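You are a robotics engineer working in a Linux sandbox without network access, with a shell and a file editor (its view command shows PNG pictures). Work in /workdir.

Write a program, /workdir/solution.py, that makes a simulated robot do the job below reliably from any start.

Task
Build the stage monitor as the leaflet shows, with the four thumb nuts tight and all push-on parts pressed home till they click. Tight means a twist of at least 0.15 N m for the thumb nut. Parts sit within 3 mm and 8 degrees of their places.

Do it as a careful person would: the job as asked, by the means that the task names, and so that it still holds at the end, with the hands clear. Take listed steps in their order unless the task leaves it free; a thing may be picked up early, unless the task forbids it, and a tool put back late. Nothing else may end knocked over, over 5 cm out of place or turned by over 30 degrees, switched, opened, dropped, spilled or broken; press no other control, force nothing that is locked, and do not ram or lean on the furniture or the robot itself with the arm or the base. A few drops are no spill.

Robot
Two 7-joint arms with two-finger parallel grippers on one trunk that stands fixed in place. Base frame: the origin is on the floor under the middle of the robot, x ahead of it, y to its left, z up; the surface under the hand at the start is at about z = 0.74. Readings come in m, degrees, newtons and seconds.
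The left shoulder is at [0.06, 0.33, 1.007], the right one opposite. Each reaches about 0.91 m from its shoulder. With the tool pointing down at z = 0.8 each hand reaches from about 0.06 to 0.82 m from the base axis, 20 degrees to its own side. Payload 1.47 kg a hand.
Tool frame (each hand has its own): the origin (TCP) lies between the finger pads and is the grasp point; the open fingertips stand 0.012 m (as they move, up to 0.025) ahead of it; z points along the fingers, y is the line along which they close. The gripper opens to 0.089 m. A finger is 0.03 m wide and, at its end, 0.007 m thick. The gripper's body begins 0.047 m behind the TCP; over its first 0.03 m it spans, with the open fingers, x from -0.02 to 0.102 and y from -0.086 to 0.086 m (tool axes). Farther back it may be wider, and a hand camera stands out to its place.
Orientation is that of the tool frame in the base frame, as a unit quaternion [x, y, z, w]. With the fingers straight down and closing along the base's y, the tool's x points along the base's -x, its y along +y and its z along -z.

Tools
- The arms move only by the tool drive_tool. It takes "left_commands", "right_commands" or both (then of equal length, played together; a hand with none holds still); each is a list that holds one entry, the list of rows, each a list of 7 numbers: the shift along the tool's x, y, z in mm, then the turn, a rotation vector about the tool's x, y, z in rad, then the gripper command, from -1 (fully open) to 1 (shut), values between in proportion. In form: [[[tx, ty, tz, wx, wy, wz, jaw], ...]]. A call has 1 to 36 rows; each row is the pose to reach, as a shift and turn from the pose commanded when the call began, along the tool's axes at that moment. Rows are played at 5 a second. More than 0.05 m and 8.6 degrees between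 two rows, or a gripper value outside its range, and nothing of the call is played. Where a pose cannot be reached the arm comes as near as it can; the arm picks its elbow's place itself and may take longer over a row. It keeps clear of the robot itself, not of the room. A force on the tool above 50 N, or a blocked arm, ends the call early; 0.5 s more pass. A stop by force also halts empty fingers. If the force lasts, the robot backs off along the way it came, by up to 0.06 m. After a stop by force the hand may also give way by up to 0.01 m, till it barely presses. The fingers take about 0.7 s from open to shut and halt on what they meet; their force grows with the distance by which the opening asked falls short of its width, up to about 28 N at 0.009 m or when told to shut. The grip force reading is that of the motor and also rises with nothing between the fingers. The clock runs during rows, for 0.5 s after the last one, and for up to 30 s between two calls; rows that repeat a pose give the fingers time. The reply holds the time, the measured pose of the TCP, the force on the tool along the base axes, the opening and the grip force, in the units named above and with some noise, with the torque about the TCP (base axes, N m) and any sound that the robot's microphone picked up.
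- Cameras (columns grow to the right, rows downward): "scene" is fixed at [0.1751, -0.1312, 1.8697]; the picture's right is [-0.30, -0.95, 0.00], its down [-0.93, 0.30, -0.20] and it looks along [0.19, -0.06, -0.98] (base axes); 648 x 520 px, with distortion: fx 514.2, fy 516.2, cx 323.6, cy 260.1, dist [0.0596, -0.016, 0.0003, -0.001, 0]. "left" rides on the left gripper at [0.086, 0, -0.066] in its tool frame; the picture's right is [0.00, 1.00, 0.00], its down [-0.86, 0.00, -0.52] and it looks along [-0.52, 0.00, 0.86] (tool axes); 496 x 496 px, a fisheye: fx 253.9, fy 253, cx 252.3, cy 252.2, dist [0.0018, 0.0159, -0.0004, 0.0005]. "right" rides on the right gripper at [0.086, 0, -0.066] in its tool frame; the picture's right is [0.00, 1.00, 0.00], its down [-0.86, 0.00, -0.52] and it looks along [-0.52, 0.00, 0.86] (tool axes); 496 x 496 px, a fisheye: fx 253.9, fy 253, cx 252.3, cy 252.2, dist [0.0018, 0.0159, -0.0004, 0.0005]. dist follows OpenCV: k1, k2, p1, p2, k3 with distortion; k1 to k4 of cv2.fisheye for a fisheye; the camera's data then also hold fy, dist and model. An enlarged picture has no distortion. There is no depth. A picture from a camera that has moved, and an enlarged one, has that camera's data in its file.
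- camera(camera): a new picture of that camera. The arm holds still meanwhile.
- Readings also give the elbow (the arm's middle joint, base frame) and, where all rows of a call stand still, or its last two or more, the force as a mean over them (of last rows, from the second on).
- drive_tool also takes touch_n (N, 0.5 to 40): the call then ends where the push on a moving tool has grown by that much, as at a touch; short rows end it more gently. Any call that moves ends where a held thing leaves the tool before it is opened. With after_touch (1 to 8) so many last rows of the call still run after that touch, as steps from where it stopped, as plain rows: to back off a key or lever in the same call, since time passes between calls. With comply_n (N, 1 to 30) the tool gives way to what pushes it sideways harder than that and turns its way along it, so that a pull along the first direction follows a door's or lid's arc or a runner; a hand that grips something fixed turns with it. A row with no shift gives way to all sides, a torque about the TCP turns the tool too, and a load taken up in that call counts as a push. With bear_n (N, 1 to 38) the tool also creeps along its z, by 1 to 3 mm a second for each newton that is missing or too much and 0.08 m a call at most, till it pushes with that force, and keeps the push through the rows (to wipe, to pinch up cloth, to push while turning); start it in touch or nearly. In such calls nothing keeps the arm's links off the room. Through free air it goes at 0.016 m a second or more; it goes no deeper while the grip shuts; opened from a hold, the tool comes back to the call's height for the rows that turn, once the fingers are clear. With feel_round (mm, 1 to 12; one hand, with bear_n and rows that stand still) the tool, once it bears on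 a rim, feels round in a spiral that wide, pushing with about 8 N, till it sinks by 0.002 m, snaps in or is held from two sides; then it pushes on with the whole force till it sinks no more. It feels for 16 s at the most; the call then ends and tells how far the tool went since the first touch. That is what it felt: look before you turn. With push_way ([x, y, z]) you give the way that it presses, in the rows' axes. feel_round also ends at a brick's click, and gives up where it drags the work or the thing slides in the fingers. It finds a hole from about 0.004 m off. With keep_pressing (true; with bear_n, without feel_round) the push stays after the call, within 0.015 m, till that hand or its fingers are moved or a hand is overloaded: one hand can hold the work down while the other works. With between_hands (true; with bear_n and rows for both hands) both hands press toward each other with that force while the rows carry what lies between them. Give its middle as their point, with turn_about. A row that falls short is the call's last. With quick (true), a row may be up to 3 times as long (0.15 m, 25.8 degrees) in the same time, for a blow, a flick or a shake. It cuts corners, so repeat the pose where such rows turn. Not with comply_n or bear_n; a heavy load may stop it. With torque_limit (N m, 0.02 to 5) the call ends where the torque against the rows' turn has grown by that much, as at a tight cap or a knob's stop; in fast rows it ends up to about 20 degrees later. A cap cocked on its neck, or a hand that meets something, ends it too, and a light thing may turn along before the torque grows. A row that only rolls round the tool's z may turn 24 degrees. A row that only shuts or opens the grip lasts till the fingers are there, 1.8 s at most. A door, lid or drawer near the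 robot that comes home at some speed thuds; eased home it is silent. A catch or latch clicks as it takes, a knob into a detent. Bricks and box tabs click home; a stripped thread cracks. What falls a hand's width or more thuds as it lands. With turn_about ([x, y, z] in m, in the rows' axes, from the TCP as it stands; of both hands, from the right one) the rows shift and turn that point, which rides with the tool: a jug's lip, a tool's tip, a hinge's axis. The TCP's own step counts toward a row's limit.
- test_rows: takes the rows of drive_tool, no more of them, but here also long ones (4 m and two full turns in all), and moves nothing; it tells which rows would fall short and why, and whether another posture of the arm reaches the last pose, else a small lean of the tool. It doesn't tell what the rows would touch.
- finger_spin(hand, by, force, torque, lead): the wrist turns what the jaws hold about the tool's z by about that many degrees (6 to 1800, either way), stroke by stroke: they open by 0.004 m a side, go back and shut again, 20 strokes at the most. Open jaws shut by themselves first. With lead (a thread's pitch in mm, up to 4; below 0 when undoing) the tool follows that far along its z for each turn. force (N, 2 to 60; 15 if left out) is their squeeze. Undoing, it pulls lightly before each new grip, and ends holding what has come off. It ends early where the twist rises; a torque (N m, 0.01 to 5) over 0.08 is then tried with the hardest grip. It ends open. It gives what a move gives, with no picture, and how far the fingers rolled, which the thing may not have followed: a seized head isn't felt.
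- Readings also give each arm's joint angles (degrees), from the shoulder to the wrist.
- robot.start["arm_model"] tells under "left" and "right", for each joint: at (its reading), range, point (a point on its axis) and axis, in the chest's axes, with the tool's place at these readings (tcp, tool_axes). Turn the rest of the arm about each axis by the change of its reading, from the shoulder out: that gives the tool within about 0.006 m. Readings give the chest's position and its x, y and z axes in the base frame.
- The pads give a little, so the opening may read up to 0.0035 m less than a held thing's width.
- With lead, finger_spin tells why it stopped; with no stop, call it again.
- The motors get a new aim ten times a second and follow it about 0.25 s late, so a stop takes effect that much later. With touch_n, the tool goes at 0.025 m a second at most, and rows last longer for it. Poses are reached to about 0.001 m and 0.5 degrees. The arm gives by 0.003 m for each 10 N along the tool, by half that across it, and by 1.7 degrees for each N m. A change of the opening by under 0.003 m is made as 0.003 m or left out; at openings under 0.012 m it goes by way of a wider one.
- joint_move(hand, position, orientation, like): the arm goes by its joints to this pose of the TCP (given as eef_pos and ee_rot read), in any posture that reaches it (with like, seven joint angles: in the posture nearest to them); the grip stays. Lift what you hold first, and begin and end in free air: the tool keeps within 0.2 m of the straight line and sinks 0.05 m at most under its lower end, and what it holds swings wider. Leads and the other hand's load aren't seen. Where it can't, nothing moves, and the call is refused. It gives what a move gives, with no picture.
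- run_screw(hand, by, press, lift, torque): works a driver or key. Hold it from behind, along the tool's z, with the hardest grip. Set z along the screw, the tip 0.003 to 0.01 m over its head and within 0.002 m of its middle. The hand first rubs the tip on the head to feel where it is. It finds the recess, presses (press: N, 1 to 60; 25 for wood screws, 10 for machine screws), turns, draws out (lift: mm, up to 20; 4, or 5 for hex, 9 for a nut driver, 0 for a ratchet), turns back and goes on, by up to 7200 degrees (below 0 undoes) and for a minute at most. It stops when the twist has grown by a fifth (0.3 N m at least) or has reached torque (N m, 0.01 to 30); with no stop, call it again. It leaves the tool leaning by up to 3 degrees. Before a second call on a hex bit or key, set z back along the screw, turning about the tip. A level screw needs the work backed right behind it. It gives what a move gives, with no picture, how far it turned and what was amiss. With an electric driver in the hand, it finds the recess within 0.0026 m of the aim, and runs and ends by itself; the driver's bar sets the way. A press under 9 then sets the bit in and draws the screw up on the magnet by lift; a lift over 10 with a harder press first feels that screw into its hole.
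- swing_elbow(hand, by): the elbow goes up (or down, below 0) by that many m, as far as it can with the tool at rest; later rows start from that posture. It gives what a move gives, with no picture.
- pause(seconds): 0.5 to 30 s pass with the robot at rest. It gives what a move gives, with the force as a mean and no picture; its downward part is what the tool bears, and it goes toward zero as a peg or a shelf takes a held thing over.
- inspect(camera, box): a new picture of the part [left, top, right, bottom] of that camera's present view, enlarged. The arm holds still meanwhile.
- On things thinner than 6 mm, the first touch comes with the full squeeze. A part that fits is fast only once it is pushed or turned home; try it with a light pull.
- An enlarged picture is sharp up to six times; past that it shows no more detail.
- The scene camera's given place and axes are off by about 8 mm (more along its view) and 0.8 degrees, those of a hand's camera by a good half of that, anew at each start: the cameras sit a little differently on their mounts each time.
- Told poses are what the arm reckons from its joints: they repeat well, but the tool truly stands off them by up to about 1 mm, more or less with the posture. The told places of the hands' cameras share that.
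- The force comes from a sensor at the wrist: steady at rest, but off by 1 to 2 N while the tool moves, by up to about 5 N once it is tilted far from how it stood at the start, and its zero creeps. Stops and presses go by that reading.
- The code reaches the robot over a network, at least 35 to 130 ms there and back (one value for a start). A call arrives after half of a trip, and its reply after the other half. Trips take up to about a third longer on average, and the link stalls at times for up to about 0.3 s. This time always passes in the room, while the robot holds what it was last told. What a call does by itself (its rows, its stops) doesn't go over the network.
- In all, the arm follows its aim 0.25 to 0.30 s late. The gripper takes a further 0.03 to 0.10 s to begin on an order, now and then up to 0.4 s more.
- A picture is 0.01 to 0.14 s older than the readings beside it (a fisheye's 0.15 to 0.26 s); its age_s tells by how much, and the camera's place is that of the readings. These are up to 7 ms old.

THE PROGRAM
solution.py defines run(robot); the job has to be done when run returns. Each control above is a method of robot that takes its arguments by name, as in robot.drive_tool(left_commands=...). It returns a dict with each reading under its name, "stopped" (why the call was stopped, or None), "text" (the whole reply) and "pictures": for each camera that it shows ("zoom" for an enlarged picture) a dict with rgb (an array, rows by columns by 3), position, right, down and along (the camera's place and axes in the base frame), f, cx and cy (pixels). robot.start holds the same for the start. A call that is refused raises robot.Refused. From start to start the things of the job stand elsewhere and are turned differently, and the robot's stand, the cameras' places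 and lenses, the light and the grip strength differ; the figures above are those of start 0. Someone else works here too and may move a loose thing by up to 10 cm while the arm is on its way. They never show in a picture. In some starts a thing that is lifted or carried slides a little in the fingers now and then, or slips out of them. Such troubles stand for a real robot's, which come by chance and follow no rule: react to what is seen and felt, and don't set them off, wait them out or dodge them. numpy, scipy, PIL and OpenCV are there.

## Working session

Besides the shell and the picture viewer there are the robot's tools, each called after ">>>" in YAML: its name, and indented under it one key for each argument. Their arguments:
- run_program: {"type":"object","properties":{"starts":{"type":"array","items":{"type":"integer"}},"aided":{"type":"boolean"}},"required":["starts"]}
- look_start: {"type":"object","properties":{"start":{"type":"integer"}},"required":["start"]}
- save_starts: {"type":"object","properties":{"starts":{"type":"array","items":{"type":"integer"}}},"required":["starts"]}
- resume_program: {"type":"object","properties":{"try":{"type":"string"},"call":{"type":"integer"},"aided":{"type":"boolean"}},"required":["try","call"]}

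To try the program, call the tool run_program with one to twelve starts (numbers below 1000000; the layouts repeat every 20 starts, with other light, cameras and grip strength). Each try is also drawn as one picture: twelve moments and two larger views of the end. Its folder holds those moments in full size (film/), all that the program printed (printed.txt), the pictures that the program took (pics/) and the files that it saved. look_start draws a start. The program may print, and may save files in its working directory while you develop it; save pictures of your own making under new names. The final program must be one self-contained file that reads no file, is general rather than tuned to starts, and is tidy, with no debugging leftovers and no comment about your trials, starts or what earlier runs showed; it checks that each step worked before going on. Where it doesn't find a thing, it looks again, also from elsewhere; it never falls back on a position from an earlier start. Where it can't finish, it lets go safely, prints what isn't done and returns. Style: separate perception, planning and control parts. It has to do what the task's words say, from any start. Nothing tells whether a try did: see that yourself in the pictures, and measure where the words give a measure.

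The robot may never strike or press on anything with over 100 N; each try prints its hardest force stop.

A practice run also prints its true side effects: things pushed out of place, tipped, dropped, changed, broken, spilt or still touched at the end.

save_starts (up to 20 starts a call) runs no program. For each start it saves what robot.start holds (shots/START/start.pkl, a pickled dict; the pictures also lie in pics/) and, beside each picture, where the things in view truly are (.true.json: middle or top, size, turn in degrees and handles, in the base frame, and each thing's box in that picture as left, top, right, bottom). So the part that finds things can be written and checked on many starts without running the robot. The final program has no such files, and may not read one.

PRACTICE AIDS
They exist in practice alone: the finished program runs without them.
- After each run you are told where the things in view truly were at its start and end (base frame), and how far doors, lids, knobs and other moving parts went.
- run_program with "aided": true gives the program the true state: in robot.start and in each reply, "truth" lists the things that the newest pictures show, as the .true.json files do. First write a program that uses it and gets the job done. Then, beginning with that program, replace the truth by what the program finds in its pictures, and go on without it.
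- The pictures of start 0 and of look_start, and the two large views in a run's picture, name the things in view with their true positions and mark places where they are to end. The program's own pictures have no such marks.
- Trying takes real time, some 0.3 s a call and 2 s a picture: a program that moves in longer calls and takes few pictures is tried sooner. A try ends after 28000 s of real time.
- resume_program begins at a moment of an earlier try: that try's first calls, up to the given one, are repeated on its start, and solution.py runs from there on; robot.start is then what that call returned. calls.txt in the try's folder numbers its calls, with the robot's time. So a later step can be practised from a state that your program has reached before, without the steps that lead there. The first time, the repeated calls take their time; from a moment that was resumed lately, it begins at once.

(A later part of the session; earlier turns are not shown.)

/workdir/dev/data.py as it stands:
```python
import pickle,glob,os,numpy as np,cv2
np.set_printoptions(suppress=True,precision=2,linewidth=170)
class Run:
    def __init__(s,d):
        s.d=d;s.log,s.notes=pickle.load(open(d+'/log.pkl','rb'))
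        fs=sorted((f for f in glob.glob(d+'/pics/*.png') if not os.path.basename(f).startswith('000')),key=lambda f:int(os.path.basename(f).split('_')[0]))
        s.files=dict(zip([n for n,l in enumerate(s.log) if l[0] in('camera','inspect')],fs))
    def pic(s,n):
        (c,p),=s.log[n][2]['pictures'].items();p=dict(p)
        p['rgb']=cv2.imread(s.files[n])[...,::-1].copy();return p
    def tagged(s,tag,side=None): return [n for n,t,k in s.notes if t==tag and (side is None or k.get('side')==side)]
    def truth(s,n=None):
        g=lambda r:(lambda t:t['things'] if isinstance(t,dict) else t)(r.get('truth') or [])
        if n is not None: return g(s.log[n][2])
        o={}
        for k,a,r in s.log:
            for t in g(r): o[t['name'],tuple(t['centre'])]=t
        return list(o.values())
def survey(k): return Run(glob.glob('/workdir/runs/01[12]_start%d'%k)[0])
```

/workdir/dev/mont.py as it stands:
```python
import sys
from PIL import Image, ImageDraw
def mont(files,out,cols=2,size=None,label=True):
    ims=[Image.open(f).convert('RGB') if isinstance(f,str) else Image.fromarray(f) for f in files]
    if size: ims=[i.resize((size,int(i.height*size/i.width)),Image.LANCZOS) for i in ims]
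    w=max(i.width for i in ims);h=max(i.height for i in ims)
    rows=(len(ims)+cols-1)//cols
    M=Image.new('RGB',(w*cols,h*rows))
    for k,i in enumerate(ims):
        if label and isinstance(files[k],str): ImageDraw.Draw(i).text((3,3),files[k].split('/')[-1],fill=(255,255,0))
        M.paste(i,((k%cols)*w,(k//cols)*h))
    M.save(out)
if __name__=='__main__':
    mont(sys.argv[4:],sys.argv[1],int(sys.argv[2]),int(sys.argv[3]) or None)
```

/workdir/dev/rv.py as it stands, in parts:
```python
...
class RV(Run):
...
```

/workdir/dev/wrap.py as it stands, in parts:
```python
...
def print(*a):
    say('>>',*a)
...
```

```bash
cd /workdir; cat src/g_job.py
```

```text
@dataclass
class Load:
    """A part in a hand, and the move that it is on."""
    hand: Hand
    move: Move
    gripped: Pose  # in the tool's frame, as the fingers shut on it
    held: Pose  # likewise, as it was last seen

    @property
    def kind(self):
        return self.move.thing.kind

    @property
    def thing(self):
        return Thing(self.kind, self.hand.pose @ self.held)

    @property
    def is_held(self):
        return self.hand.holds(self.move.grip)

    @property
    def shape(self):
        return self.held(skin(self.kind.solid, 0.008))


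class Carrier:
    """Takes loose parts up and puts them down, in their seats or elsewhere."""

    def __init__(self, crew, scout):
        self.crew, self.scout, self.bench, self.planner = crew, scout, crew.bench, crew.planner
        self.load = None

    def fetch(self, kind, place):
        """Takes up a part of the kind in a grip that can bring it to its seat."""
        for _ in range(5):
            self.scout.find([kind])
            things, seat = self.bench.of_kind(kind), self.bench.seat(place)
            if not things:
                raise Mishap("it is nowhere to be seen")
            if move := self.planner.to_seat(things, seat):
                return self.pick(move)
            for thing in things if kind is BAR else ():
                if 60 < thing.tilt < 120 and (moves := self.planner.relay(thing, seat)):
                    self.pick(moves[0])
                    return self.hand_over(moves[1])
            self.rearrange(things, seat)
        raise Mishap("it still lies awkwardly")

    def rearrange(self, things, seat):
        """Lays one of the things so that it is easier to take, or else makes room round it."""
        neighbours = [other for other in self.bench.loose if other not in things
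                      and np.linalg.norm(other.middle - things[0].middle)
                      < other.kind.size + things[0].kind.size + 0.01]
        for thing in things + neighbours:
            goal = seat if thing in things else self.bench.seat(thing.kind.seats[0])
            move = self.planner.detour(thing, goal) or self.planner.rescue(thing)
            easy = move and move.cost + self.planner.daring < 9
            if not easy and (shove := self.planner.shove(thing)):
                return self.widen_gap(*shove)
            if move:
                self.pick(move)
                self.set_down(move.aim, move.put.joints)
                return self.scout.find([thing.kind])
        self.bench.last_seen = things[0].middle
        self.bench.distrust(things[0])
        raise Mishap("no hand can get a grip on it")

    def widen_gap(self, stance, way):
        """Slides a tray by 3 cm, which makes room for the fingers between it and the cabinet."""
        hand = self.crew.approach(stance, 0)
        if self.crew.lower(hand, stance.tool, stance.joints):
            raise Mishap("the hand met something on the way down")
        self.bench.shoved.add(stance.side)
        hand.feel(stance.tool.shifted(way * 0.034), 15)
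        hand.glide(hand.pose.shifted(UP * 0.03 - way * 5 * MM), 5 * MM)
        self.scout.take_stock(stance.side)

    def sight(self, hand, thing, views):
        """The thing as a new look shows it, together with the earlier views if they agree."""
        hand.look()
        view = hand.camera.close_up(thing)
        now = refine(thing, [*views, view], 4 * MM)
        if now.support < 0.7 * thing.support:
            now = best([now, refine(now, [view], 3 * MM, rise=0.3)])
        if now.support > max(0.55 * thing.support, 0.3):
            views.append(view)
            return Thing(thing.kind, now.pose, thing.support)
        if views and self.planner.daring:
            return thing  # it was seen a moment ago; a wall or a rim may now hide it
        raise Mishap("it is no longer where it was")

    def pick(self, move):
        """Comes down on a loose thing, following it by sight, and grips it."""
        thing, grip, views = move.thing, move.grip, []
        hold = thing.pose(move.hold)

        def tool_for(now):
            twist = now.pose.R @ thing.pose.R.T
            spin = turn_z(bearing((twist[0, 0] + twist[1, 1], twist[1, 0] - twist[0, 1])))
            return Pose(now.pose(move.hold), spin) @ move.pick.tool.shifted(-hold)

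        self.bench.last_seen = thing.middle
        hand = self.crew.approach(move.pick, grip.gap)
        try:
            now = self.sight(hand, thing, views)
            way = move.pick.tool.axis / move.pick.tool.axis[2] if grip.head_on else UP
            clear = thing.top[2] - hold[2] + grip.depth + 0.012
            if self.crew.lower(hand, tool_for(now).shifted(way * clear), move.pick.joints):
                raise Mishap("the hand met something on the way down")
            now = self.sight(hand, now, views)
        finally:
            self.bench.forget(thing)
        if is_reversed(now, views[-1]):
            self.bench.loose.append(now.reversed)
            raise Mishap("it lies the other way up")
        tool = tool_for(now)
        if hand.feel(tool.shifted(UP * move.pick.lift), 5):
            if hand.pose.p[2] > tool.p[2] + 3.5 * MM:
                raise Mishap("the fingers met something on the way down")
            hand.glide(hand.pose.shifted(UP * MM))
        self.grip(hand, now, move)

    def grip(self, hand, thing, move):
        """Shuts the fingers on the thing, which centres it between them."""
        hand.set_gap(0)
        if not hand.holds(move.grip):
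            hand.set_gap(move.grip.gap)
            self.bench.distrust(thing)
            raise Mishap("the fingers did not close on it")
        held = hand.pose.inverse() @ thing.pose
        held = held.shifted((0, -held(move.hold)[1], 0))
        self.load = Load(hand, move, held, held)

    def lower(self, pose, joints):
        """Takes the load to that pose; tells whether it touched something on the way down."""
        load = self.load
        touched = self.crew.lower(load.hand, pose @ load.held.inverse(), joints, load.shape)
        self.check_load()
        return touched

    def check_load(self):
        if not self.load.is_held:
            raise Mishap("it slipped out of the fingers")

    def sight_load(self, spread, margin=0.3):
        """Takes anew how the load sits in the fingers, from where the hand has just looked.

        That it has slid far is believed only if this fits better by the margin.
        """
        load = self.load
        thing = Thing(load.kind, load.hand.pose @ load.gripped)
        view = load.hand.camera.close_up(thing)
        pivot = load.hand.pose @ Pose(load.move.grip.on_pad)
        now = adjust(thing, [view], pivot, spread, 3 * MM)
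        if now.support < 0.55:
            starts = [Thing(load.kind, thing.pose.shifted(-UP * slide * MM)) for slide in (0, 3, 6)]
            slid = best(adjust(start, [view], pivot, np.multiply(spread, 2), 5 * MM)
                        for start in starts)
            if now.support < 0.3 or slid.support > now.support + margin:
                now = slid
        if now.support < 0.3:
            raise Mishap("it has shifted in the fingers")
        load.held = load.hand.pose.inverse() @ now.pose

    def let_go(self):
        load, self.load = self.load, None
        self.bench.last_seen = load.thing.middle
        load.hand.set_gap(load.move.grip.gap)

    def set_down(self, pose, joints):
        """Lays the load down at that pose, or on whatever it meets above it."""
        if not self.lower(pose.shifted(UP * 0.012), joints):
            self.load.hand.feel(self.load.hand.aim.shifted(-UP * 0.016), 4)
        self.let_go()

    def put_back(self):
        """Empties the hand: a part that it still holds goes back to where it lay."""
        if self.load and not self.load.is_held:
            self.let_go()
        if load := self.load:
            pose, joints = load.move.thing.pose, load.move.pick.joints
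            if pose.p[2] > SWING_HEIGHT:
                pose, joints = self.planner.spare_place(load.hand.side, load.thing, load.held)
            self.crew.call(load.hand.side)
            self.set_down(pose, joints)

    def hand_over(self, move):
        """Holds up the bar that is in one hand, and takes it with the other."""
        giver, hand = self.load, self.crew.wake(move.pick.side)
        self.crew.carry(giver.hand, giver.move.put.tool, giver.move.put.joints, giver.shape)
        self.check_load()
        giver.hand.look()
        self.sight_load((3, 1, 1, 10, 3, 1))
        giver.hand.glide(giver.move.aim @ giver.held.inverse())
        standoff, thing, views = move.pick.tool @ Pose((0, 0, -0.09)), giver.thing, []
        hand.set_gap(move.grip.gap)
        hand.swing(standoff, move.pick.joints)
        try:
            for back in (0.03, 0):
                hand.look()
                views.append(hand.camera.close_up(thing))
                thing = adjust(thing, views, move.pick.tool, (3, 3, 3, 4, 2, 2), 4 * MM)
                if hand.feel(thing.pose @ move.grip.tool @ Pose((0, 0, -back)), 5, 5 * MM):
                    raise Mishap("the taking hand met something")
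            self.grip(hand, thing, move)
        except Mishap:
            hand.glide(standoff)
            raise
        giver.hand.set_gap(giver.move.grip.gap)
        giver.hand.glide(giver.hand.aim @ Pose((0, 0, -0.07)))
        self.crew.call(hand.side)

    def insert(self, place):
        """Lets the load down into its seat and lets go."""
        load, bench = self.load, self.bench
        hand, kind, put = load.hand, load.kind, load.move.put
        aim = bench.cabinet.inverse() @ load.move.aim
        for attempt in range(5):
            if self.lower((bench.cabinet @ aim).shifted(UP * (kind.entry + 0.006)), put.joints):
                hand.glide(hand.pose.shifted(UP * 0.01))
            if not bench.sight_cabinet(hand.look(), bench.seat(place).p, [load.thing]):
                raise Mishap("the cabinet is not where it was")
            self.sight_load((2, 1, 1, 1.5, 4, 3), 0.05 if attempt % 2 else 0.3)
            tool = bench.cabinet @ aim @ load.held.inverse()
            enough = tool.p[2] + min(max(put.lift, kind.proud) + (2.5 + attempt) * MM, kind.play)
            hand.glide(tool.shifted(UP * (kind.entry + 0.003)))
            hand.feel(tool.shifted(UP * (put.lift - 1.5 * MM)), 4, 2 * MM)
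            if hand.pose.p[2] > enough and (attempt or kind is not GASKET):
                hand.feel_round(8, 3 * MM)
            self.check_load()
            if hand.pose.p[2] < enough:
                return self.let_go()
            hand.glide(hand.pose.at_height(tool.p[2] + kind.entry + 0.006))
        raise Mishap("it does not go into its seat")


class Builder:
    """Works through the leaflet: has each part put in its seat, fastens it and checks it."""

    TRIES = 9
    NUT_TORQUE, NUT_PITCH = 0.22, 0.8  # N m, and mm a turn
    PUSHES = (22, 38, None)  # N

    def __init__(self, robot):
        self.bench = Bench()
        self.crew = Crew(robot, self.bench)
        self.scout, self.planner = Scout(self.crew), self.crew.planner
        self.carrier = Carrier(self.crew, self.scout)
        self.to_do = [(kind, place) for kind in LEAFLET_ORDER for place in kind.seats]
        self.clicks_before = 0

    def build(self):
        if not self.persist("looking round", self.scout.get_bearings):
            return
        for step in list(self.to_do):
            if self.persist(step[0].name, self.fit, *step):
                self.to_do.remove(step)
            elif step not in self.bench.built:
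                return

    def persist(self, name, task, *step):
        """Tries a task, each time a little differently, till it works; tells whether it did."""
        for attempt in range(self.TRIES):
            self.planner.daring = 0.5 * attempt
            try:
                if attempt:
                    self.recover(step)
                task(*step)
                return True
            except (Mishap, ValueError, cv2.error) as mishap:  # a picture may also upset a fit
                print(f"{name}: {mishap}")
        return False

    def recover(self, step):
        """Frees the hands after a mishap, and finds out whether the step's part is in its seat."""
        self.carrier.put_back()
        self.crew.back_off(self.crew.working)
        if step in self.bench.built and not self.scout.confirm(*step):
            self.bench.built.remove(step)
        elif self.bench.cabinet_lost:
            self.scout.find_cabinet()

    def fit(self, kind, place):
        if (kind, place) not in self.bench.built:
            self.carrier.fetch(kind, place)
            self.clicks_before = self.crew.clicks
            self.carrier.insert(place)
            self.bench.built.append((kind, place))
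        if kind.press_gap is not None:
            self.fasten(kind, place)
        self.crew.rise(self.crew.working)
        self.examine(kind, place)
        self.bench.last_seen = None

    def examine(self, kind, place):
        hand = self.crew.working
        if not (self.bench.sight_cabinet(hand.look(), self.bench.seat(place).p)
                and self.bench.shows_seated(hand.camera, kind, place)):
            raise Mishap("it is not to be seen in its seat")

    def fasten(self, kind, place):
        """Screws or presses home the part that stands in its seat, and gauges it by touch.

        A nut gets a second turn from a new grip, at the height that the gauge gives.
        """
        seat = self.bench.seat(place)
        stance = self.planner.pressing(kind, place, self.crew.working.side)
        hand = self.crew.approach(stance, kind.press_gap)
        self.examine(kind, place)
        home = stance.tool.shifted(self.bench.seat(place).p - seat.p)
        self.crew.carry(hand, home.shifted(UP * (kind.play + 0.01)), stance.joints)
        proud = self.gauge(hand, home)
        for _ in range(2 if kind is NUT else 1):
            if kind is not NUT:
                self.press(hand)
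            elif not self.tighten(hand, home.shifted(UP * proud)):
                if proud < 3 * MM:  # upside down, a nut slides down its stud and never bites
                    self.bench.built.remove((kind, place))
                    self.bench.loose.append(Thing(kind, self.bench.seat(place)).reversed)
                raise Mishap("it turns without getting tight")
            hand.glide(hand.pose.at_height(home.p[2] + proud + 5 * MM))
            home = hand.aim.at_height(home.p[2])
            hand.set_gap(kind.press_gap)
            proud = self.gauge(hand, home)
        if kind is not NUT and self.crew.clicks == self.clicks_before:
            raise Mishap("it did not click")
        if proud > 3 * MM:
            raise Mishap(f"it stands {proud / MM:.0f} mm too high")

    def gauge(self, hand, home):
        """How far above the pose home the fingertips touch what is under them."""
        if not hand.feel(hand.aim.at_height(home.p[2] - 5 * MM), 4, 2 * MM):
            raise Mishap("the fingertips do not find it")
        return hand.pose.p[2] - home.p[2]

    def press(self, hand):
        """Pushes harder and harder till the part has clicked."""
        for force in self.PUSHES:
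            hand.push_down(force)
            if self.crew.clicks > self.clicks_before:
                return

    def tighten(self, hand, top):
        """Runs a nut down and tells whether it got tight; at top the shut fingertips touch it."""
        hand.glide(top.shifted(UP * 5 * MM))
        hand.set_gap(NUT.width + 0.01)
        tool = top.shifted(-UP * 6 * MM)
        if hand.feel(tool, 5) and hand.pose.p[2] > tool.p[2] + 3 * MM:
            raise Mishap("the fingers do not get round it")
        return any(hand.screw(self.NUT_TORQUE, self.NUT_PITCH) for _ in range(4))

    def stand_clear(self):
        self.carrier.put_back()
        for hand in self.crew.hands.values():
            self.crew.rise(hand)


def run(robot):
    builder = Builder(robot)
    builder.build()
    builder.persist("letting go", builder.stand_clear)
    for kind, place in builder.to_do:
        seated = (kind, place) in builder.bench.built
        state = "in its seat but not shown to be fast" if seated else "not fitted"
        print(f"Not done: the {kind.name} at {place[:2]} mm on the cabinet is {state}.")
```

```bash
cd /workdir; cat dev/rv.py; cat dev/probe.py | head -150; ls runs/028_start223 | head -20
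```

```text
from data import *
from sol import *
import sol
from mont import mont
KINDS={k.name:k for k in [*LEAFLET_ORDER,*TRAYS.values(),CABINET]}
class RV(Run):
    def __init__(s,d):
        super().__init__(d if '/' in d else '/workdir/runs/'+d);s.vn={n:k for n,t,k in s.notes if t=='view'};s.adj=[(n,k) for n,t,k in s.notes if t=='adjust']
    def view(s,n,mount=None,gains=None):
        k=s.vn[n];return View(s.pic(n),Pose(*k['tool']),k['gap'],k['mount'] if mount is None else mount,k['gains'] if gains is None else gains)
    def state(s,n):
        st=[k for m,t,k in s.notes if t=='state' and m<=n][-1];return st
    def bench(s,n):
        st=s.state(n);b=Bench();b.cabinet=Pose(*st['cab']);b.area=Thing(WORK_AREA,Pose(*st.get('area',st['cab'])));b.leaflet=st.get('leaflet') and Thing(LEAFLET,Pose(*st['leaflet']));b.built=[(KINDS[n],p) for n,p in st['built']]
        for n,p,R,su in st['things']:
            t=Thing(KINDS[n],Pose(p,R),su)
            if 'tray' in n: b.trays[t.kind]=t
            else: b.loose.append(t)
        return b
    def planner(s,b): return Planner({h:Arm(s.log[0][2],h) for h in('left','right')},b)
def ov(v,things,up=1):
    im=np.uint8(np.clip(v.rgb*v.gains,0,255))[...,::-1];im=cv2.resize(im,None,fx=up,fy=up)
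    for t,c in things:
        for p in t.kind.looks(t.pose)[-1]:
            P,_=outline(p.pieces,t.pose.local(v.camera.p),1.2e-3,p.behind)
            for u in (v.project(t.pose(P))+.5)*up-.5: cv2.circle(im,tuple(np.int32(np.clip(u,-9e3,9e3)*8)),6,c,-1,shift=3)
    return im
def showadj(r,n,who=None,up=1):
    out=[]
    for m,k in r.adj:
        if m==n and (who is None or who==k['who']):
            K=KINDS[k['kind']];out.append(ov(r.view(k['views'][-1]),[(Thing(K,Pose(*k['a'])),(0,0,255)),(Thing(K,Pose(*k['b'])),(0,255,0))],up))
    return out
def grid(ims,cols,path='/tmp/a.png',size=None):
    if size: ims=[cv2.resize(i,(size,size),interpolation=cv2.INTER_AREA) for i in ims]
    ims=list(ims)+[ims[0]*0]*(-len(ims)%cols);cv2.imwrite(path,np.vstack([np.hstack(ims[i:i+cols]) for i in range(0,len(ims),cols)]))


# ---------------------------------------------------------------- dev probes
import base64 as _b64
def _f(v,n=1): return '['+' '.join('%.*f'%(n,x) for x in v)+']'
def _pp(P): return (P.p.copy(),P.R.copy())
def _wrap(owner,name,after=None,before=None):
    f=owner[name] if isinstance(owner,dict) else getattr(owner,name)
    def g(*a,**k):
        if before: before(*a,**k)
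        t=_tm.process_time();r=f(*a,**k);_wrap.dt=_tm.process_time()-t
        if after: after(r,*a,**k)
        return r
    if isinstance(owner,dict): owner[name]=g
    else: setattr(owner,name,g)
def _viewinit(r,v,picture,tool,gap,mount,gains):
    v.n=Logged.me.n;note('view',tool=_pp(tool),gap=gap,mount=np.array(mount),gains=np.array(gains))
_wrap(View,'__init__',_viewinit)
_last=[]
def _adj(r,thing,views,pivot,spread,reach):
    import sys
    k=2
    while sys._getframe(k).f_code.co_name in('refine','<listcomp>','<genexpr>','best','g'): k+=1
    who=sys._getframe(k).f_code.co_name
    if who!='triangulate': note('adjust',who=who,kind=thing.kind.name,views=[v.n for v in views],a=_pp(thing.pose),b=_pp(r.pose),pivot=_pp(pivot),spread=spread,reach=reach,support=r.support)
    _last.append(r)
    if who in('identify','check','search_racks','triangulate','shows_seated','find_tray'): return
    x=pivot.inverse()@r.pose@thing.pose.inverse()@pivot
    say(who,thing.kind.name,[v.n for v in views],'s%.2f'%r.support,_f(x.p*1e3),_f(Rotation.from_matrix(x.R).as_rotvec(degrees=True)),'at',_f(r.middle*1e3),'t%.0f'%r.tilt)
_wrap(globals(),'adjust',_adj)
def _seated(r,b,c,kind,place):
    off=lambda t:b.seat(place).local(t.middle)-kind.middle
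    t=max(_last,key=lambda t:t.support-np.hypot(*off(t)[:2])/.02);say('seated',kind.name,Logged.me.n,r,'s%.2f'%t.support,_f(off(t)*1e3),'t%.1f'%t.tilt)
_wrap(Bench,'shows_seated',_seated,lambda *a:_last.clear())
_td=lambda t:'%s %s t%.0f s%.2f'%(t.kind.name,_f(t.middle*1e3,0),t.tilt,t.support)
def _tri(r,t,views,level):
    r,r2=r[0],r[1:];say('study',_td(t),[v.n for v in views],'->',_td(r),'|',[_td(x) for x in r2 if np.linalg.norm(x.middle-r.middle)>.006][:1],'%.1fs'%_wrap.dt);note('study',kind=t.kind.name,a=_pp(t.pose),b=_pp(r.pose),views=[v.n for v in views],level=level,support=r.support)
_wrap(globals(),'triangulate',_tri)
_wrap(Bench,'admit',before=lambda b,t,v:b.built and say('admit',_td(t)))
_wrap(globals(),'calibrate',lambda r,*a:say('calib',_f(r[0][:3]*1e3),_f(np.degrees(r[0][3:]),2),_f(r[1].p*1e3),'%.2f'%r[1].heading,_f(r[2],2)))
_wrap(globals(),'find_leaflet',lambda r,*a:say('board',r and (_f(r.pose.p,3),round(r.pose.heading))))
_wrap(Scout,'search',lambda r,s,kinds,c,centre,thorough:say('search',_f(centre,2),'%.0fs'%_wrap.dt,'missing',[k.name for k in SEARCH_ORDER if s.bench.missing(k)],'weak',[_td(t) for t in s.bench.loose if t.support<.65]))
def _desc(m):
    return '%s %s t%.0f c%.1f(g%.1f p%.1f u%.1f) gap%.0f h%.0f/%.0f t%.0f/%.0f lift%.1f'%(m.pick.side[0],_f(m.thing.middle*1e3,0),m.thing.tilt,m.cost,m.grip.cost,m.pick.cost,m.put.cost,m.grip.gap*1e3,m.pick.tool.heading,m.put.tool.heading,angle_between(m.pick.tool.axis,-UP),angle_between(m.put.tool.axis,-UP),m.put.lift*1e3)
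_wrap(Carrier,'pick',before=lambda s,m:say('PICK',_desc(m)))
_wrap(Carrier,'set_down',before=lambda s,p,j:say('SETDOWN',_f(p.p*1e3)))
def _state(s):
    b=s.bench
    return dict(cab=_pp(b.cabinet),area=_pp(b.area.pose),things=[(t.kind.name,*_pp(t.pose),t.support) for t in [*b.trays.values(),*b.loose]],leaflet=b.leaflet and _pp(b.leaflet.pose),built=[(k.name,p) for k,p in b.built],
      hands={n:(h.camera.mount,h.camera.gains,h.jaw,h.parked) for n,h in s.crew.hands.items()})
def _fit(s,kind,place): say('====',kind.name,place,'call',Logged.me.n,'t %.0f'%Logged.me.t);note('state',**_state(s));Logged.me.save(False)
_wrap(Builder,'fit',before=_fit)
_wrap(Builder,'gauge',lambda r,s,h,home:say('gauge %.1f'%(r*1e3),'clicks',s.crew.clicks-s.clicks_before))
def _feel(r,h,goal,force,step=0): 
    if r or force<8: say('   feel',force,'short %.1f'%((h.pose.p[2]-goal.p[2])*1e3),'side',_f((h.pose.p-goal.p)[:2]*1e3),'T' if r else '')
_wrap(Hand,'feel',_feel)
def _letgo(c):
    say('LETGO',_td(c.load.thing),'above aim %.1f'%((c.load.thing.pose.p[2]-c.load.move.aim.p[2])*1e3))
_wrap(Carrier,'let_go',before=_letgo)
RESUME=None
def _restore(scout):
    st=_pk.loads(_b64.b64decode(RESUME));b=scout.bench;K={k.name:k for k in [*LEAFLET_ORDER,*TRAYS.values()]}
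    b.cabinet=Pose(*st['cab']);b.area=Thing(WORK_AREA,Pose(*st['area']));b.leaflet=st['leaflet'] and Thing(LEAFLET,Pose(*st['leaflet']));b.built=[(K[n],p) for n,p in st['built']]
    for n,p,R,s in st['things']:
        t=Thing(K[n],Pose(p,R),s)
        if 'tray' in n: b.trays[t.kind]=t
        else: b.loose.append(t)
    for n,(m,g,j,p) in st['hands'].items():
        h=scout.crew.hands[n];h.camera.mount,h.camera.gains,h.jaw,h.parked=m,g,j,p
    scout.calibrated=set(TRAYS);done=list(b.built)
    f=Builder.fit
    Builder.fit=lambda s,k,p:None if (k,p) in done else f(s,k,p)
_gb=Scout.get_bearings
Scout.get_bearings=lambda s:_restore(s) if RESUME else _gb(s)
def _traced(f):
    def g(*a):
        try: return f(*a)
        except Mishap: raise
        except Exception:
            import traceback;say('BUG',traceback.format_exc()[-900:]);raise
    return g
_persist0=Builder.persist
Builder.persist=lambda s,name,task,*step:_persist0(s,name,_traced(task),*step)
calls.txt
film
film.png
log.pkl
log.txt
pics
printed.txt
solution.py
```

```bash
cd /workdir; cat src/b_things.py
```

```text
# ======================================================================================
# The things of the job
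# ======================================================================================

TABLE = 0.74
CABINET_TOP = TABLE + 0.1
TRAY_FLOOR = TABLE + 0.005
WOOD = np.array([195.0, 155.0, 105.0])  # pictures are balanced so that the baffle has this colour


@dataclass(frozen=True)
class Tone:
    """Turns colours into a number that is high on one material; 0.1 is a faint step."""
    measure: object
    least: float = -9.0  # the material never reads lower than this
    signed: bool = True  # if not, there are three numbers, and any change in them counts

    def __neg__(self):
        return Tone(lambda rgb: -self.measure(rgb))


def hue(weights, least):
    """A tone that does not depend on brightness."""
    return Tone(lambda rgb: rgb @ np.float32(weights) / (rgb.sum(-1) + 30), least)


ANY = Tone(lambda rgb: np.log(rgb + 20) / 2, signed=False)
DARK = Tone(lambda rgb: -np.log(rgb.max(-1) + 15) / 2, -2.42)
PALE = Tone(lambda rgb: np.log(rgb.min(-1) + 15) / 2, 2.2)
GLEAM = Tone(lambda rgb: np.maximum(PALE.measure(rgb), 2.33) * 1.5, 3.5)
WOODY = Tone(lambda rgb: (rgb @ np.float32([[1, -0.7], [0, 0], [-0.5, 2.6]])).min(-1) / 120, 0.2)
BLUE = hue((0, -1.5, 1.5), 0.1)
RED = hue((1.3, -1.6, 0.3), 0.15)
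YELLOW = hue((0.5, 1, -1.5), 0.2)
TEAL = hue((-1.6, 0.8, 0.8), 0.08)


# Shapes are convex pieces, each given by its corners; their arguments are in millimetres.
def ring(radius, z, x=0, y=0, count=48):
    a = np.linspace(0, 2 * np.pi, count, endpoint=False)
    return np.c_[x + radius * np.cos(a), y + radius * np.sin(a), np.full(count, z)] * MM


def drum(*profile, x=0, y=0):
    """A body of revolution through (radius, height) pairs."""
    return np.vstack([ring(radius, z, x, y) for radius, z in profile])


def block(xs, ys, zs):
    return np.array(list(itertools.product(xs, ys, zs))) * MM


def rod(start, end, radius):
    circle = ring(radius, 0, count=16) @ turn_onto(UP, np.subtract(end, start)).T
    return np.vstack([circle + np.array(point) * MM for point in (start, end)])


def lugged_plate(*heights):
    """The outline that gasket and woofer share."""
    return np.vstack([ring(radius, z, x, y) for z in heights
                      for x, y, radius in [(0, 0, 58), *((x, y, 9) for x, y in LUGS)]])


def bent_bar(radius, foot):
    bend = [(60 + 12 * np.cos(a), 0, 29 + 12 * np.sin(a)) for a in np.linspace(0, np.pi / 2, 3)]
    path = [(72, 0, foot), *bend]
    path += [(-x, y, z) for x, y, z in path[::-1]]
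    return [rod(start, end, radius) for start, end in zip(path, path[1:])]


@dataclass
class Patch:
    """Convex pieces whose joint outline shows in a tone."""
    tone: Tone
    pieces: list
    behind: list = ()  # pieces that may hide some of that outline
    slack: float = 1.0  # above 1 for a gleam, whose edges shift with the light
    side: int = 0  # 1 if it shows only from above its top, -1 if only from below that

    def shows_to(self, eye):
        heights = self.pieces[0][:, 2]
        # Edge-on, a face is a mere line.
        grazing = 0 if np.ptp(heights) else 0.3 * np.hypot(*eye[:2])
        return not self.side or self.side * (eye[2] - heights.max()) >= grazing


@dataclass(eq=False)
class Kind:
    """A kind of thing, in its own frame: the origin under its middle, z up as it is fitted."""
    name: str
    patches: list
    solid: list
    lying: list = ()  # other patches, by which it shows on its side unless it lies in shade
    count: int = 1
    grain: float = 1.3 * MM  # the pixel size at which it is searched for
    symmetry: float = 0  # the turn about z that leaves it alike; 0 for a round thing
    rests: list = ((0, 0),)  # how it is laid out: (tilt about x, mm that a rack lifts it)
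    tumbles: list = ((45, 0), (90, 0), (135, 0), (180, 0))  # how it may lie after a fall
    circle: tuple = ()  # of a plate: the tone, radius and height in mm of the ring in its middle
    mouth: tuple = ()  # of a small part: radii in mm within and round the hole in its underside
    least_support: float = 0.55  # of its outline, for it to be believed
    shiny: bool = False  # without a colour of its own, so that other edges can pass for it
    hold: tuple = ()  # the point, in mm, on which the pads close
    headings: tuple = (0,)  # of the tool as it holds, beyond those that symmetry gives
    width: float = 0  # of what the pads close on
    depth: float = 4.5 * MM  # how far the fingertips reach past the hold
    seats: list = ()  # in mm: a part's places on the cabinet, or a tray's places for the bars
    entry: float = 0  # how far above its seat it begins to engage
    leeway: float = 0  # how far above its seat it may be let go
    proud: float = MM  # how far above its seat it rests till it is fastened
    press_gap: float = None  # the opening at which the fingertips bear on its top
    side: str = "right"  # of the cabinet, where it is looked for first

    def looks(self, pose):
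        """The sets of patches by which it may show in that pose; the likeliest first."""
        return [self.lying] * bool(self.lying and abs(pose.axis[2]) < 0.7) + [self.patches]

    @cached_property
    def corners(self):
        return np.vstack(self.solid)

    @cached_property
    def middle(self):
        return (self.corners.min(0) + self.corners.max(0)) / 2

    @cached_property
    def core(self):
        """The middle of its longest piece."""
        return max(self.solid, key=lambda piece: np.ptp(piece, axis=0).max()).mean(0)

    @cached_property
    def size(self):
        return np.linalg.norm(self.corners - self.middle, axis=1).max()

    @property
    def play(self):
        """The most that it stands above its seat once it has gone in."""
        return max(self.leeway, self.proud) + 2.5 * MM

    @cached_property
    def seated(self):
        """The kind as it shows in its seat, without what the baffle hides."""
        floor = (-1, -1, -self.seats[0][2] * MM)
        return replace(self, patches=[
            replace(patch, pieces=[np.maximum(piece, floor) for piece in patch.pieces])
            for patch in self.patches])


@dataclass(eq=False)
class Thing:
    kind: Kind
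    pose: Pose
    support: float = 1.0  # the share of its outline that the pictures bear out

    @property
    def middle(self):
        return self.pose(self.kind.middle)

    @property
    def tilt(self):
        return angle_between(self.pose.axis, UP)

    @property
    def has_tumbled(self):
        return all(abs(self.tilt - tilt) > 20 for tilt, _ in self.kind.rests)

    @property
    def reversed(self):
        """The same thing, taken to lie the other way up."""
        flip = Pose(self.kind.middle, turn((np.pi, 0, 0))) @ Pose(-self.kind.middle)
        return replace(self, pose=self.pose @ flip)

    @property
    def pieces(self):
        return [self.pose(piece) for piece in self.kind.solid]

    @property
    def top(self):
        """The middle of its highest part."""
        corners = self.pose(self.kind.corners)
        return corners[corners[:, 2] > corners[:, 2].max() - 0.5 * MM].mean(0)

    @property
    def foot(self):
        """The point under its middle that is level with its lowest part."""
        return np.r_[self.middle[:2], self.pose(self.kind.corners)[:, 2].min()]

    def covers(self, points):
        """Which points lie within its extent as seen from above."""
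        local, corners = self.pose.local(points)[..., :2], self.kind.corners[:, :2]
        return ((local > corners.min(0)) & (local < corners.max(0))).all(-1)


LUGS = [(-45, -45), (45, 45), (-45, 45), (45, -45)]
STUDS = [(x, y + 62) for x, y in LUGS]
CORNER_PINS = [(-79, -134), (79, -134), (79, 134), (-79, 134)]
HOLES = [(0, 62, 49), (0, -60, 20.5), (-62, -82, 16.2), (62, -82, 16.2), (-66, -14, 5.2),
         (-72, 39, 4.2), (-72, 85, 4.2), (72, 39, 4.2), (72, 85, 4.2)]

CABINET = Kind(
    "cabinet", grain=4 * MM, symmetry=360,
    patches=[Patch(WOODY, [block((-95, 95), (-150, 150), (0,))]),
             *(Patch(-WOODY, [ring(r, 0, x, y)]) for x, y, r in HOLES)],
    solid=[block((-95, 95), (-150, 150), (-100, 0)), drum((3, 0), (3, 12.5), y=-124),
           *(drum((2.5, 0), (2.5, 17), x=x, y=y) for x, y in STUDS),
           *(drum((4, 0), (4, 8.5), x=x, y=y) for x, y in CORNER_PINS)])

# The leaflet is a tent card; its origin is the middle of the foot that faces the robot.
LEAFLET = Kind("leaflet", [], [block((x - 3, 270), (-215, 215), (0, 2 * x + 40))
                               for x in range(0, 130, 20)])
# Round the cabinet's first place: the strip of table that is worked on, and the far left corner,
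# which the hands keep out of.
WORK_AREA = Kind("work area", [], [block((-208, 360), (-650, 490), (0,))])
KEEP_OUT = np.array([(140, 455, 600), (370, 250, 600), (900, 250, 600), (140, 900, 600)]) * MM


def tray(name, tone, racks, seats=()):
    rims = [*(block((-160, 160), (y * 119, y * 125), (0, 12)) for y in (-1, 1)),
            *(block((x * 154, x * 160), (-125, 125), (0, 12)) for x in (-1, 1))]
    return Kind(name, [Patch(tone, [block((-160, 160), (-125, 125), (0, 11))]),
                       *(Patch(-tone, [rack]) for rack in racks)],
                [block((-160, 160), (-125, 125), (0, 5)), *rims, *racks],
                grain=4 * MM, symmetry=360, seats=seats)


TRAYS = {
    "right": tray("teal tray", TEAL, [block((15, 45), (-100, -70), (5, 24))]),
    "left": tray("yellow tray", YELLOW,
                 [*(block((x - 11, x + 11), (-107, -37), (5, 19)) for x in (-27, 117)),
                  *(block((x - 4, x + 4), (-22, 114), (5, 13)) for x in (-104, -49))],
                 seats=[(45, -50.3, 8), (45, -92.3, 8)])}

TUBE_SOLID = [drum((15, 0), (16, 3), (16, 49)), drum((21, 48.5), (21, 58.5))]
TUBE = Kind(
    "port tube", [Patch(DARK, TUBE_SOLID)], TUBE_SOLID, count=2, grain=2.5 * MM,
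    rests=[(0, 0), (84, 0), (180, 0)], tumbles=[(60, 0), (110, 0)], least_support=0.5,
    hold=(0, 0, 53.5), width=42 * MM, seats=[(-62, -82, -48.5), (62, -82, -48.5)],
    entry=48.5 * MM, leeway=23 * MM, press_gap=34 * MM)

GASKET = Kind(
    "gasket",
    [Patch(RED, [lugged_plate(0, 5)]), Patch(-RED, [ring(48, 5)]),
     *(Patch(ANY, [ring(3.3, 5, x, y)]) for x, y in LUGS)],
    [lugged_plate(0, 5)], grain=2.5 * MM, symmetry=90, rests=[(0, 0), (0, 8)],
    tumbles=[], circle=(RED, 48, 5), least_support=0.45,
    hold=(0, 51.5, 2.5), headings=(0, 180), width=11 * MM, depth=3.5 * MM,
    seats=[(0, 62, 0)], entry=17 * MM, leeway=3 * MM, side="left")

WOOFER_PLUG = drum((11, 45), (11, 64), (8, 71), (2, 74))
WOOFER = Kind(
    "woofer",
    [Patch(DARK, [lugged_plate(47, 50)]), Patch(YELLOW, [ring(38.2, 49.7)], [WOOFER_PLUG]),
     *(Patch(ANY, [ring(3.3, 50, x, y)], [WOOFER_PLUG]) for x, y in LUGS)],
    [lugged_plate(46, 50), drum((30, 0), (46, 46)), WOOFER_PLUG], grain=2.5 * MM, symmetry=90,
    tumbles=[], circle=(YELLOW, 38.2, 49.7), least_support=0.45,
    hold=(0, 0, 58), headings=range(0, 90, 15), width=22 * MM, depth=6 * MM,
    seats=[(0, 62, -41)], entry=41 * MM, leeway=2 * MM, side="left")

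NUT_SOLID = [drum((10, 0), (10, 10.8), (9.5, 11.7))]
NUT = Kind(
    "thumb nut",
    [*(Patch(ANY, [ring(radius, z)], side=side)
       for z, side in ((11.7, 1), (0, -1)) for radius in (9.6, 2.7)), Patch(ANY, NUT_SOLID)],
    NUT_SOLID, count=4, grain=1.1 * MM, tumbles=[(45, 0), (90, 0)], mouth=(3.25, 4.05), shiny=True,
    hold=(0, 0, 7.5), width=21 * MM, depth=4 * MM, seats=[(x, y, 8.5) for x, y in STUDS],
    entry=8.5 * MM, leeway=4.5 * MM, proud=4.4 * MM, press_gap=0)

TWEETER_BODY = drum((18.5, 0), (18.5, 17.5))
TWEETER_FLANGE = drum((25, 17.5), (25, 28), (23.7, 29.7))
TWEETER = Kind(
    "tweeter",
    [Patch(ANY, [ring(23.7, 29.7)], side=1),
     Patch(DARK, [drum((12, 29.7), (10.4, 32.2), (6, 35), (0.5, 36))], side=1),
     Patch(DARK, [TWEETER_BODY], [TWEETER_FLANGE * (1.04, 1.04, 1)], side=1),
     Patch(DARK, [TWEETER_BODY], side=-1), Patch(ANY, [TWEETER_FLANGE], [TWEETER_BODY], side=-1)],
    [TWEETER_BODY, TWEETER_FLANGE], grain=1.8 * MM,
    tumbles=[(35, 0), (70, 0), (100, 0), (135, 0), (170, 0)],
    hold=(0, 0, 24), width=50 * MM, depth=5 * MM, seats=[(0, -60, -19)], entry=19 * MM,
    leeway=8 * MM)

HORN_SOLID = [drum((28.8, 0), (29, 24.2))]
HORN = Kind(
    "horn", [Patch(BLUE, HORN_SOLID)], HORN_SOLID, grain=2 * MM, hold=(0, 0, 16),
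    width=58 * MM, depth=7 * MM, seats=[(0, -60, 0)], entry=16 * MM, leeway=6 * MM,
    proud=2 * MM, press_gap=47 * MM)

BAR_SOLID = [*bent_bar(5, 13), *(drum((2, 0), (4, 4), (4, 11), x=x) for x in (-72, 72)),
             *(drum((7, 11), (7, 13), x=x) for x in (-72, 72))]
BAR = Kind(
    "guard bar",
    [Patch(ANY, BAR_SOLID[3:4], BAR_SOLID[2:5:2]),
     Patch(ANY, [*BAR_SOLID[:3], BAR_SOLID[10]], BAR_SOLID[3:4]),
     Patch(ANY, [*BAR_SOLID[4:7], BAR_SOLID[9]], BAR_SOLID[3:4])],
    BAR_SOLID, count=2, grain=2 * MM, symmetry=180,
    lying=[Patch(GLEAM, bent_bar(2.7, 3), slack=2), Patch(ANY, BAR_SOLID[7:], BAR_SOLID[:7], 1.3)],
    rests=[(94, 0), (110, 0)], tumbles=[(70, 0), (130, 0)], least_support=0.5, shiny=True,
    hold=(30, 0, 41), headings=(0, 180), width=10 * MM, depth=7 * MM,
    seats=[(0, 39, -11), (0, 85, -11)], entry=11 * MM, leeway=6 * MM, proud=1.5 * MM,
    press_gap=0, side="left")

PROPPED = [(0, 0), (25, 0), (155, 0), (180, 0)]  # how a bar may stand against a wall

FUSE_CAP, FUSE_STEM = drum((8.5, 18.2), (8.5, 32)), drum((3, 0), (5, 3), (5, 18.2))
FUSE = Kind(
    "fuse", [Patch(RED, [FUSE_CAP]), Patch(ANY, [FUSE_STEM], [drum((9.5, 17.2), (9.5, 32))])],
    [FUSE_CAP, FUSE_STEM], rests=[(0, 1), (88, 0)], tumbles=[(60, 0), (110, 0), (180, 0)],
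    least_support=0.62, hold=(0, 0, 25), width=17 * MM, seats=[(-66, -14, -18)],
    entry=18 * MM, leeway=10 * MM, proud=6.5 * MM, press_gap=0)

KNOB_SOLID = [drum((11.5, 0), (11.5, 16.3))]
KNOB = Kind(
    "level knob",
    [Patch(PALE, [ring(11.4, 16.3)], side=1), Patch(ANY, KNOB_SOLID),
     *(Patch(ANY, [ring(radius, 0)], side=-1) for radius in (11.4, 3.3))],
    KNOB_SOLID, mouth=(2.5, 4.5), shiny=True,
    hold=(0, 0, 10), width=23 * MM, depth=5 * MM, seats=[(0, -124, 2)],
    entry=10.5 * MM, leeway=4 * MM, proud=1.5 * MM, press_gap=0)

BUMPER_SOLID = [drum((11.1, 0), (11, 8.5), (10.7, 13.3), (4, 16))]
BUMPER = Kind(
    "bumper", [Patch(DARK, BUMPER_SOLID)], BUMPER_SOLID, count=4, mouth=(3.2, 5.8),
    least_support=0.62, hold=(0, 0, 8), width=22 * MM, seats=[(x, y, 0) for x, y in CORNER_PINS],
    entry=8.5 * MM, leeway=2.5 * MM, press_gap=0)

LEAFLET_ORDER = [TUBE, GASKET, WOOFER, NUT, TWEETER, HORN, BAR, FUSE, KNOB, BUMPER]
SEARCH_ORDER = [WOOFER, GASKET, BAR, HORN, TUBE, TWEETER, FUSE, NUT, KNOB, BUMPER]

FULL_GAP = 0.0889
LENS = np.array([0.086, 0, -0.066])  # in the tool's frame, as are the pieces below
HAND_BODY = [
    np.vstack([block((-22, 27), (-54, 54), (-45,)), block((-40, 40), (-50, 50), (-150,))]),
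    drum((42, -150), (42, -185)), drum((42, -185), (60, -215), (60, -290)),
    block((-61, -30), (-22, 22), (-79, -122)),
    np.vstack([block((68, 108), (-19, 19), (-80,)), block((92,), (-19, 19), (-62, -102)),
               block((35,), (-8, 8), (-112, -130))])]


def fingertip(gap):
    """How far the fingertips stand ahead of the TCP; they swing on 55 mm links."""
    return np.sqrt(0.055 ** 2 - (gap / 2 - 0.009) ** 2) - 0.03


def finger_pieces(gap):
    """Convex pieces that cover both fingers."""
    y, z = gap / 2 / MM, fingertip(gap) / MM
    pad = block((-15, 15), (y, y + 7), (z, z - 42))
    backing = block((-9, 9), (y, y + 14), (z - 8, z - 42))
    inner_link = np.vstack([block((-16, 16), (y + 2, y + 16), (z - 40,)),
                            block((-16, 16), (10, 28), (-60,))])
    outer_link = np.vstack([block((-8, 8), (y + 6, y + 18), (z - 42,)),
                            block((-8, 8), (40, 54 + 0.75 * y), (z - 66, z - 82))])
    return [piece * (1, side, 1) for piece in (pad, backing, inner_link, outer_link)
            for side in (1, -1)]
```

```bash
cd /workdir; cat > /tmp/t1.py <<'E'
from rv import *
r=RV('028_start223')
def truth(n):
    rep=r.log[n][2]
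    return rep.get('truth')
for n in (401,409,471,476,477,478,479,480,517,522,523,524,525,526,527,528,534,538,539,540,541,583,588,589,590,591):
    rep=r.log[n][2]
    t=[x for x in (rep.get('truth') or []) if 'bar' in str(x.get('name'))]
    print(n,r.log[n][0],{k:np.round(rep[k],4) for k in rep if 'finger_gap' in k or k=='left_eef_pos'},[{k:v for k,v in x.items() if k not in('box',)} for x in t] if n in(471,476,517,522,528,583) else '')
E
dev/py /tmp/t1.py | cut -c1-700
```

```text
401 inspect {} 
409 inspect {} 
471 inspect {} [{'name': 'guard bar', 'centre': [0.444, 0.038, 0.757], 'size': [0.014, 0.158, 0.046], 'yaw': -77.0, 'tilt': 64, 'foot_top_z': [0.741, 0.774]}, {'name': 'guard bar', 'centre': [0.497, -0.026, 0.76], 'size': [0.014, 0.158, 0.046], 'yaw': 86.0, 'tilt': 136, 'foot_top_z': [0.738, 0.781]}]
476 inspect {} [{'name': 'guard bar', 'centre': [0.444, 0.038, 0.757], 'size': [0.014, 0.158, 0.046], 'yaw': -77.0, 'tilt': 64, 'foot_top_z': [0.741, 0.774]}, {'name': 'guard bar', 'centre': [0.497, -0.026, 0.76], 'size': [0.014, 0.158, 0.046], 'yaw': 86.0, 'tilt': 136, 'foot_top_z': [0.738, 0.781]}]
477 drive_tool {'left_eef_pos': array([0.49, 0.03, 0.78]), 'left_finger_gap': np.float64(0.0199), 'right_finger_gap': np.float64(0.0)} 
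478 drive_tool {'left_eef_pos': array([0.49, 0.03, 0.78]), 'left_finger_gap': np.float64(0.0129), 'right_finger_gap': np.float64(0.0)} 
479 drive_tool {'left_eef_pos': array([0.49, 0.03, 0.78]), 'left_finger_gap': np.float64(0.0204), 'right_finger_gap': np.float64(0.0)} 
480 drive_tool {'left_eef_pos': array([0.49, 0.03, 0.82]), 'left_finger_gap': np.float64(0.0204), 'right_finger_gap': np.float64(0.0)} 
517 inspect {} [{'name': 'guard bar', 'centre': [0.444, 0.038, 0.757], 'size': [0.014, 0.158, 0.046], 'yaw': -78.0, 'tilt': 64, 'foot_top_z': [0.741, 0.774]}, {'name': 'guard bar', 'centre': [0.497, -0.026, 0.76], 'size': [0.014, 0.158, 0.046], 'yaw': 86.0, 'tilt': 136, 'foot_top_z': [0.738, 0.781]}]
522 inspect {} [{'name': 'guard bar', 'centre': [0.444, 0.038, 0.757], 'size': [0.014, 0.158, 0.046], 'yaw': -78.0, 'tilt': 64, 'foot_top_z': [0.741, 0.774]}, {'name': 'guard bar', 'centre': [0.497, -0.026, 0.76], 'size': [0.014, 0.158, 0.046], 'yaw': 86.0, 'tilt': 136, 'foot_top_z': [0.738, 0.781]}]
523 drive_tool {'left_eef_pos': array([0.47, 0.03, 0.78]), 'left_finger_gap': np.float64(0.0204), 'right_finger_gap': np.float64(0.0)} 
524 drive_tool {'left_eef_pos': array([0.47, 0.03, 0.78]), 'left_finger_gap': np.float64(0.0101), 'right_finger_gap': np.float64(0.0)} 
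525 drive_tool {'left_eef_pos': array([0.42, 0.  , 0.98]), 'left_finger_gap': np.float64(0.0101), 'right_finger_gap': np.float64(0.0)} 
526 pause {'left_eef_pos': array([0.42, 0.  , 0.98]), 'left_finger_gap': np.float64(0.0101), 'right_finger_gap': np.float64(0.0)} 
527 camera {} 
528 inspect {} [{'name': 'guard bar', 'centre': [0.399, -0.002, 0.952], 'size': [0.014, 0.158, 0.046], 'yaw': -90.0, 'tilt': 44, 'foot_top_z': [0.931, 0.974]}, {'name': 'guard bar', 'centre': [0.497, -0.026, 0.76], 'size': [0.014, 0.158, 0.046], 'yaw': 86.0, 'tilt': 136, 'foot_top_z': [0.738, 0.781]}]
534 inspect {} 
538 inspect {} 
539 drive_tool {'left_eef_pos': array([0.42, 0.  , 0.98]), 'left_finger_gap': np.float64(0.0101), 'right_finger_gap': np.float64(0.0199)} 
540 drive_tool {'left_eef_pos': array([0.42, 0.  , 0.98]), 'left_finger_gap': np.float64(0.0101), 'right_finger_gap': np.float64(0.0129)} 
541 drive_tool {'left_eef_pos': array([0.42, 0.  , 0.98]), 'left_finger_gap': np.float64(0.0101), 'right_finger_gap': np.float64(0.0204)} 
583 inspect {} [{'name': 'guard bar', 'centre': [0.444, 0.039, 0.757], 'size': [0.014, 0.158, 0.046], 'yaw': -78.0, 'tilt': 64, 'foot_top_z': [0.741, 0.774]}, {'name': 'guard bar', 'centre': [0.497, -0.026, 0.76], 'size': [0.014, 0.158, 0.046], 'yaw': 86.0, 'tilt': 136, 'foot_top_z': [0.738, 0.781]}]
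588 inspect {} 
589 drive_tool {'left_eef_pos': array([0.49, 0.03, 0.78]), 'left_finger_gap': np.float64(0.0199), 'right_finger_gap': np.float64(0.0204)} 
590 drive_tool {'left_eef_pos': array([0.49, 0.03, 0.78]), 'left_finger_gap': np.float64(0.0129), 'right_finger_gap': np.float64(0.0204)} 
591 drive_tool {'left_eef_pos': array([0.49, 0.03, 0.78]), 'left_finger_gap': np.float64(0.0204), 'right_finger_gap': np.float64(0.0204)} 
```

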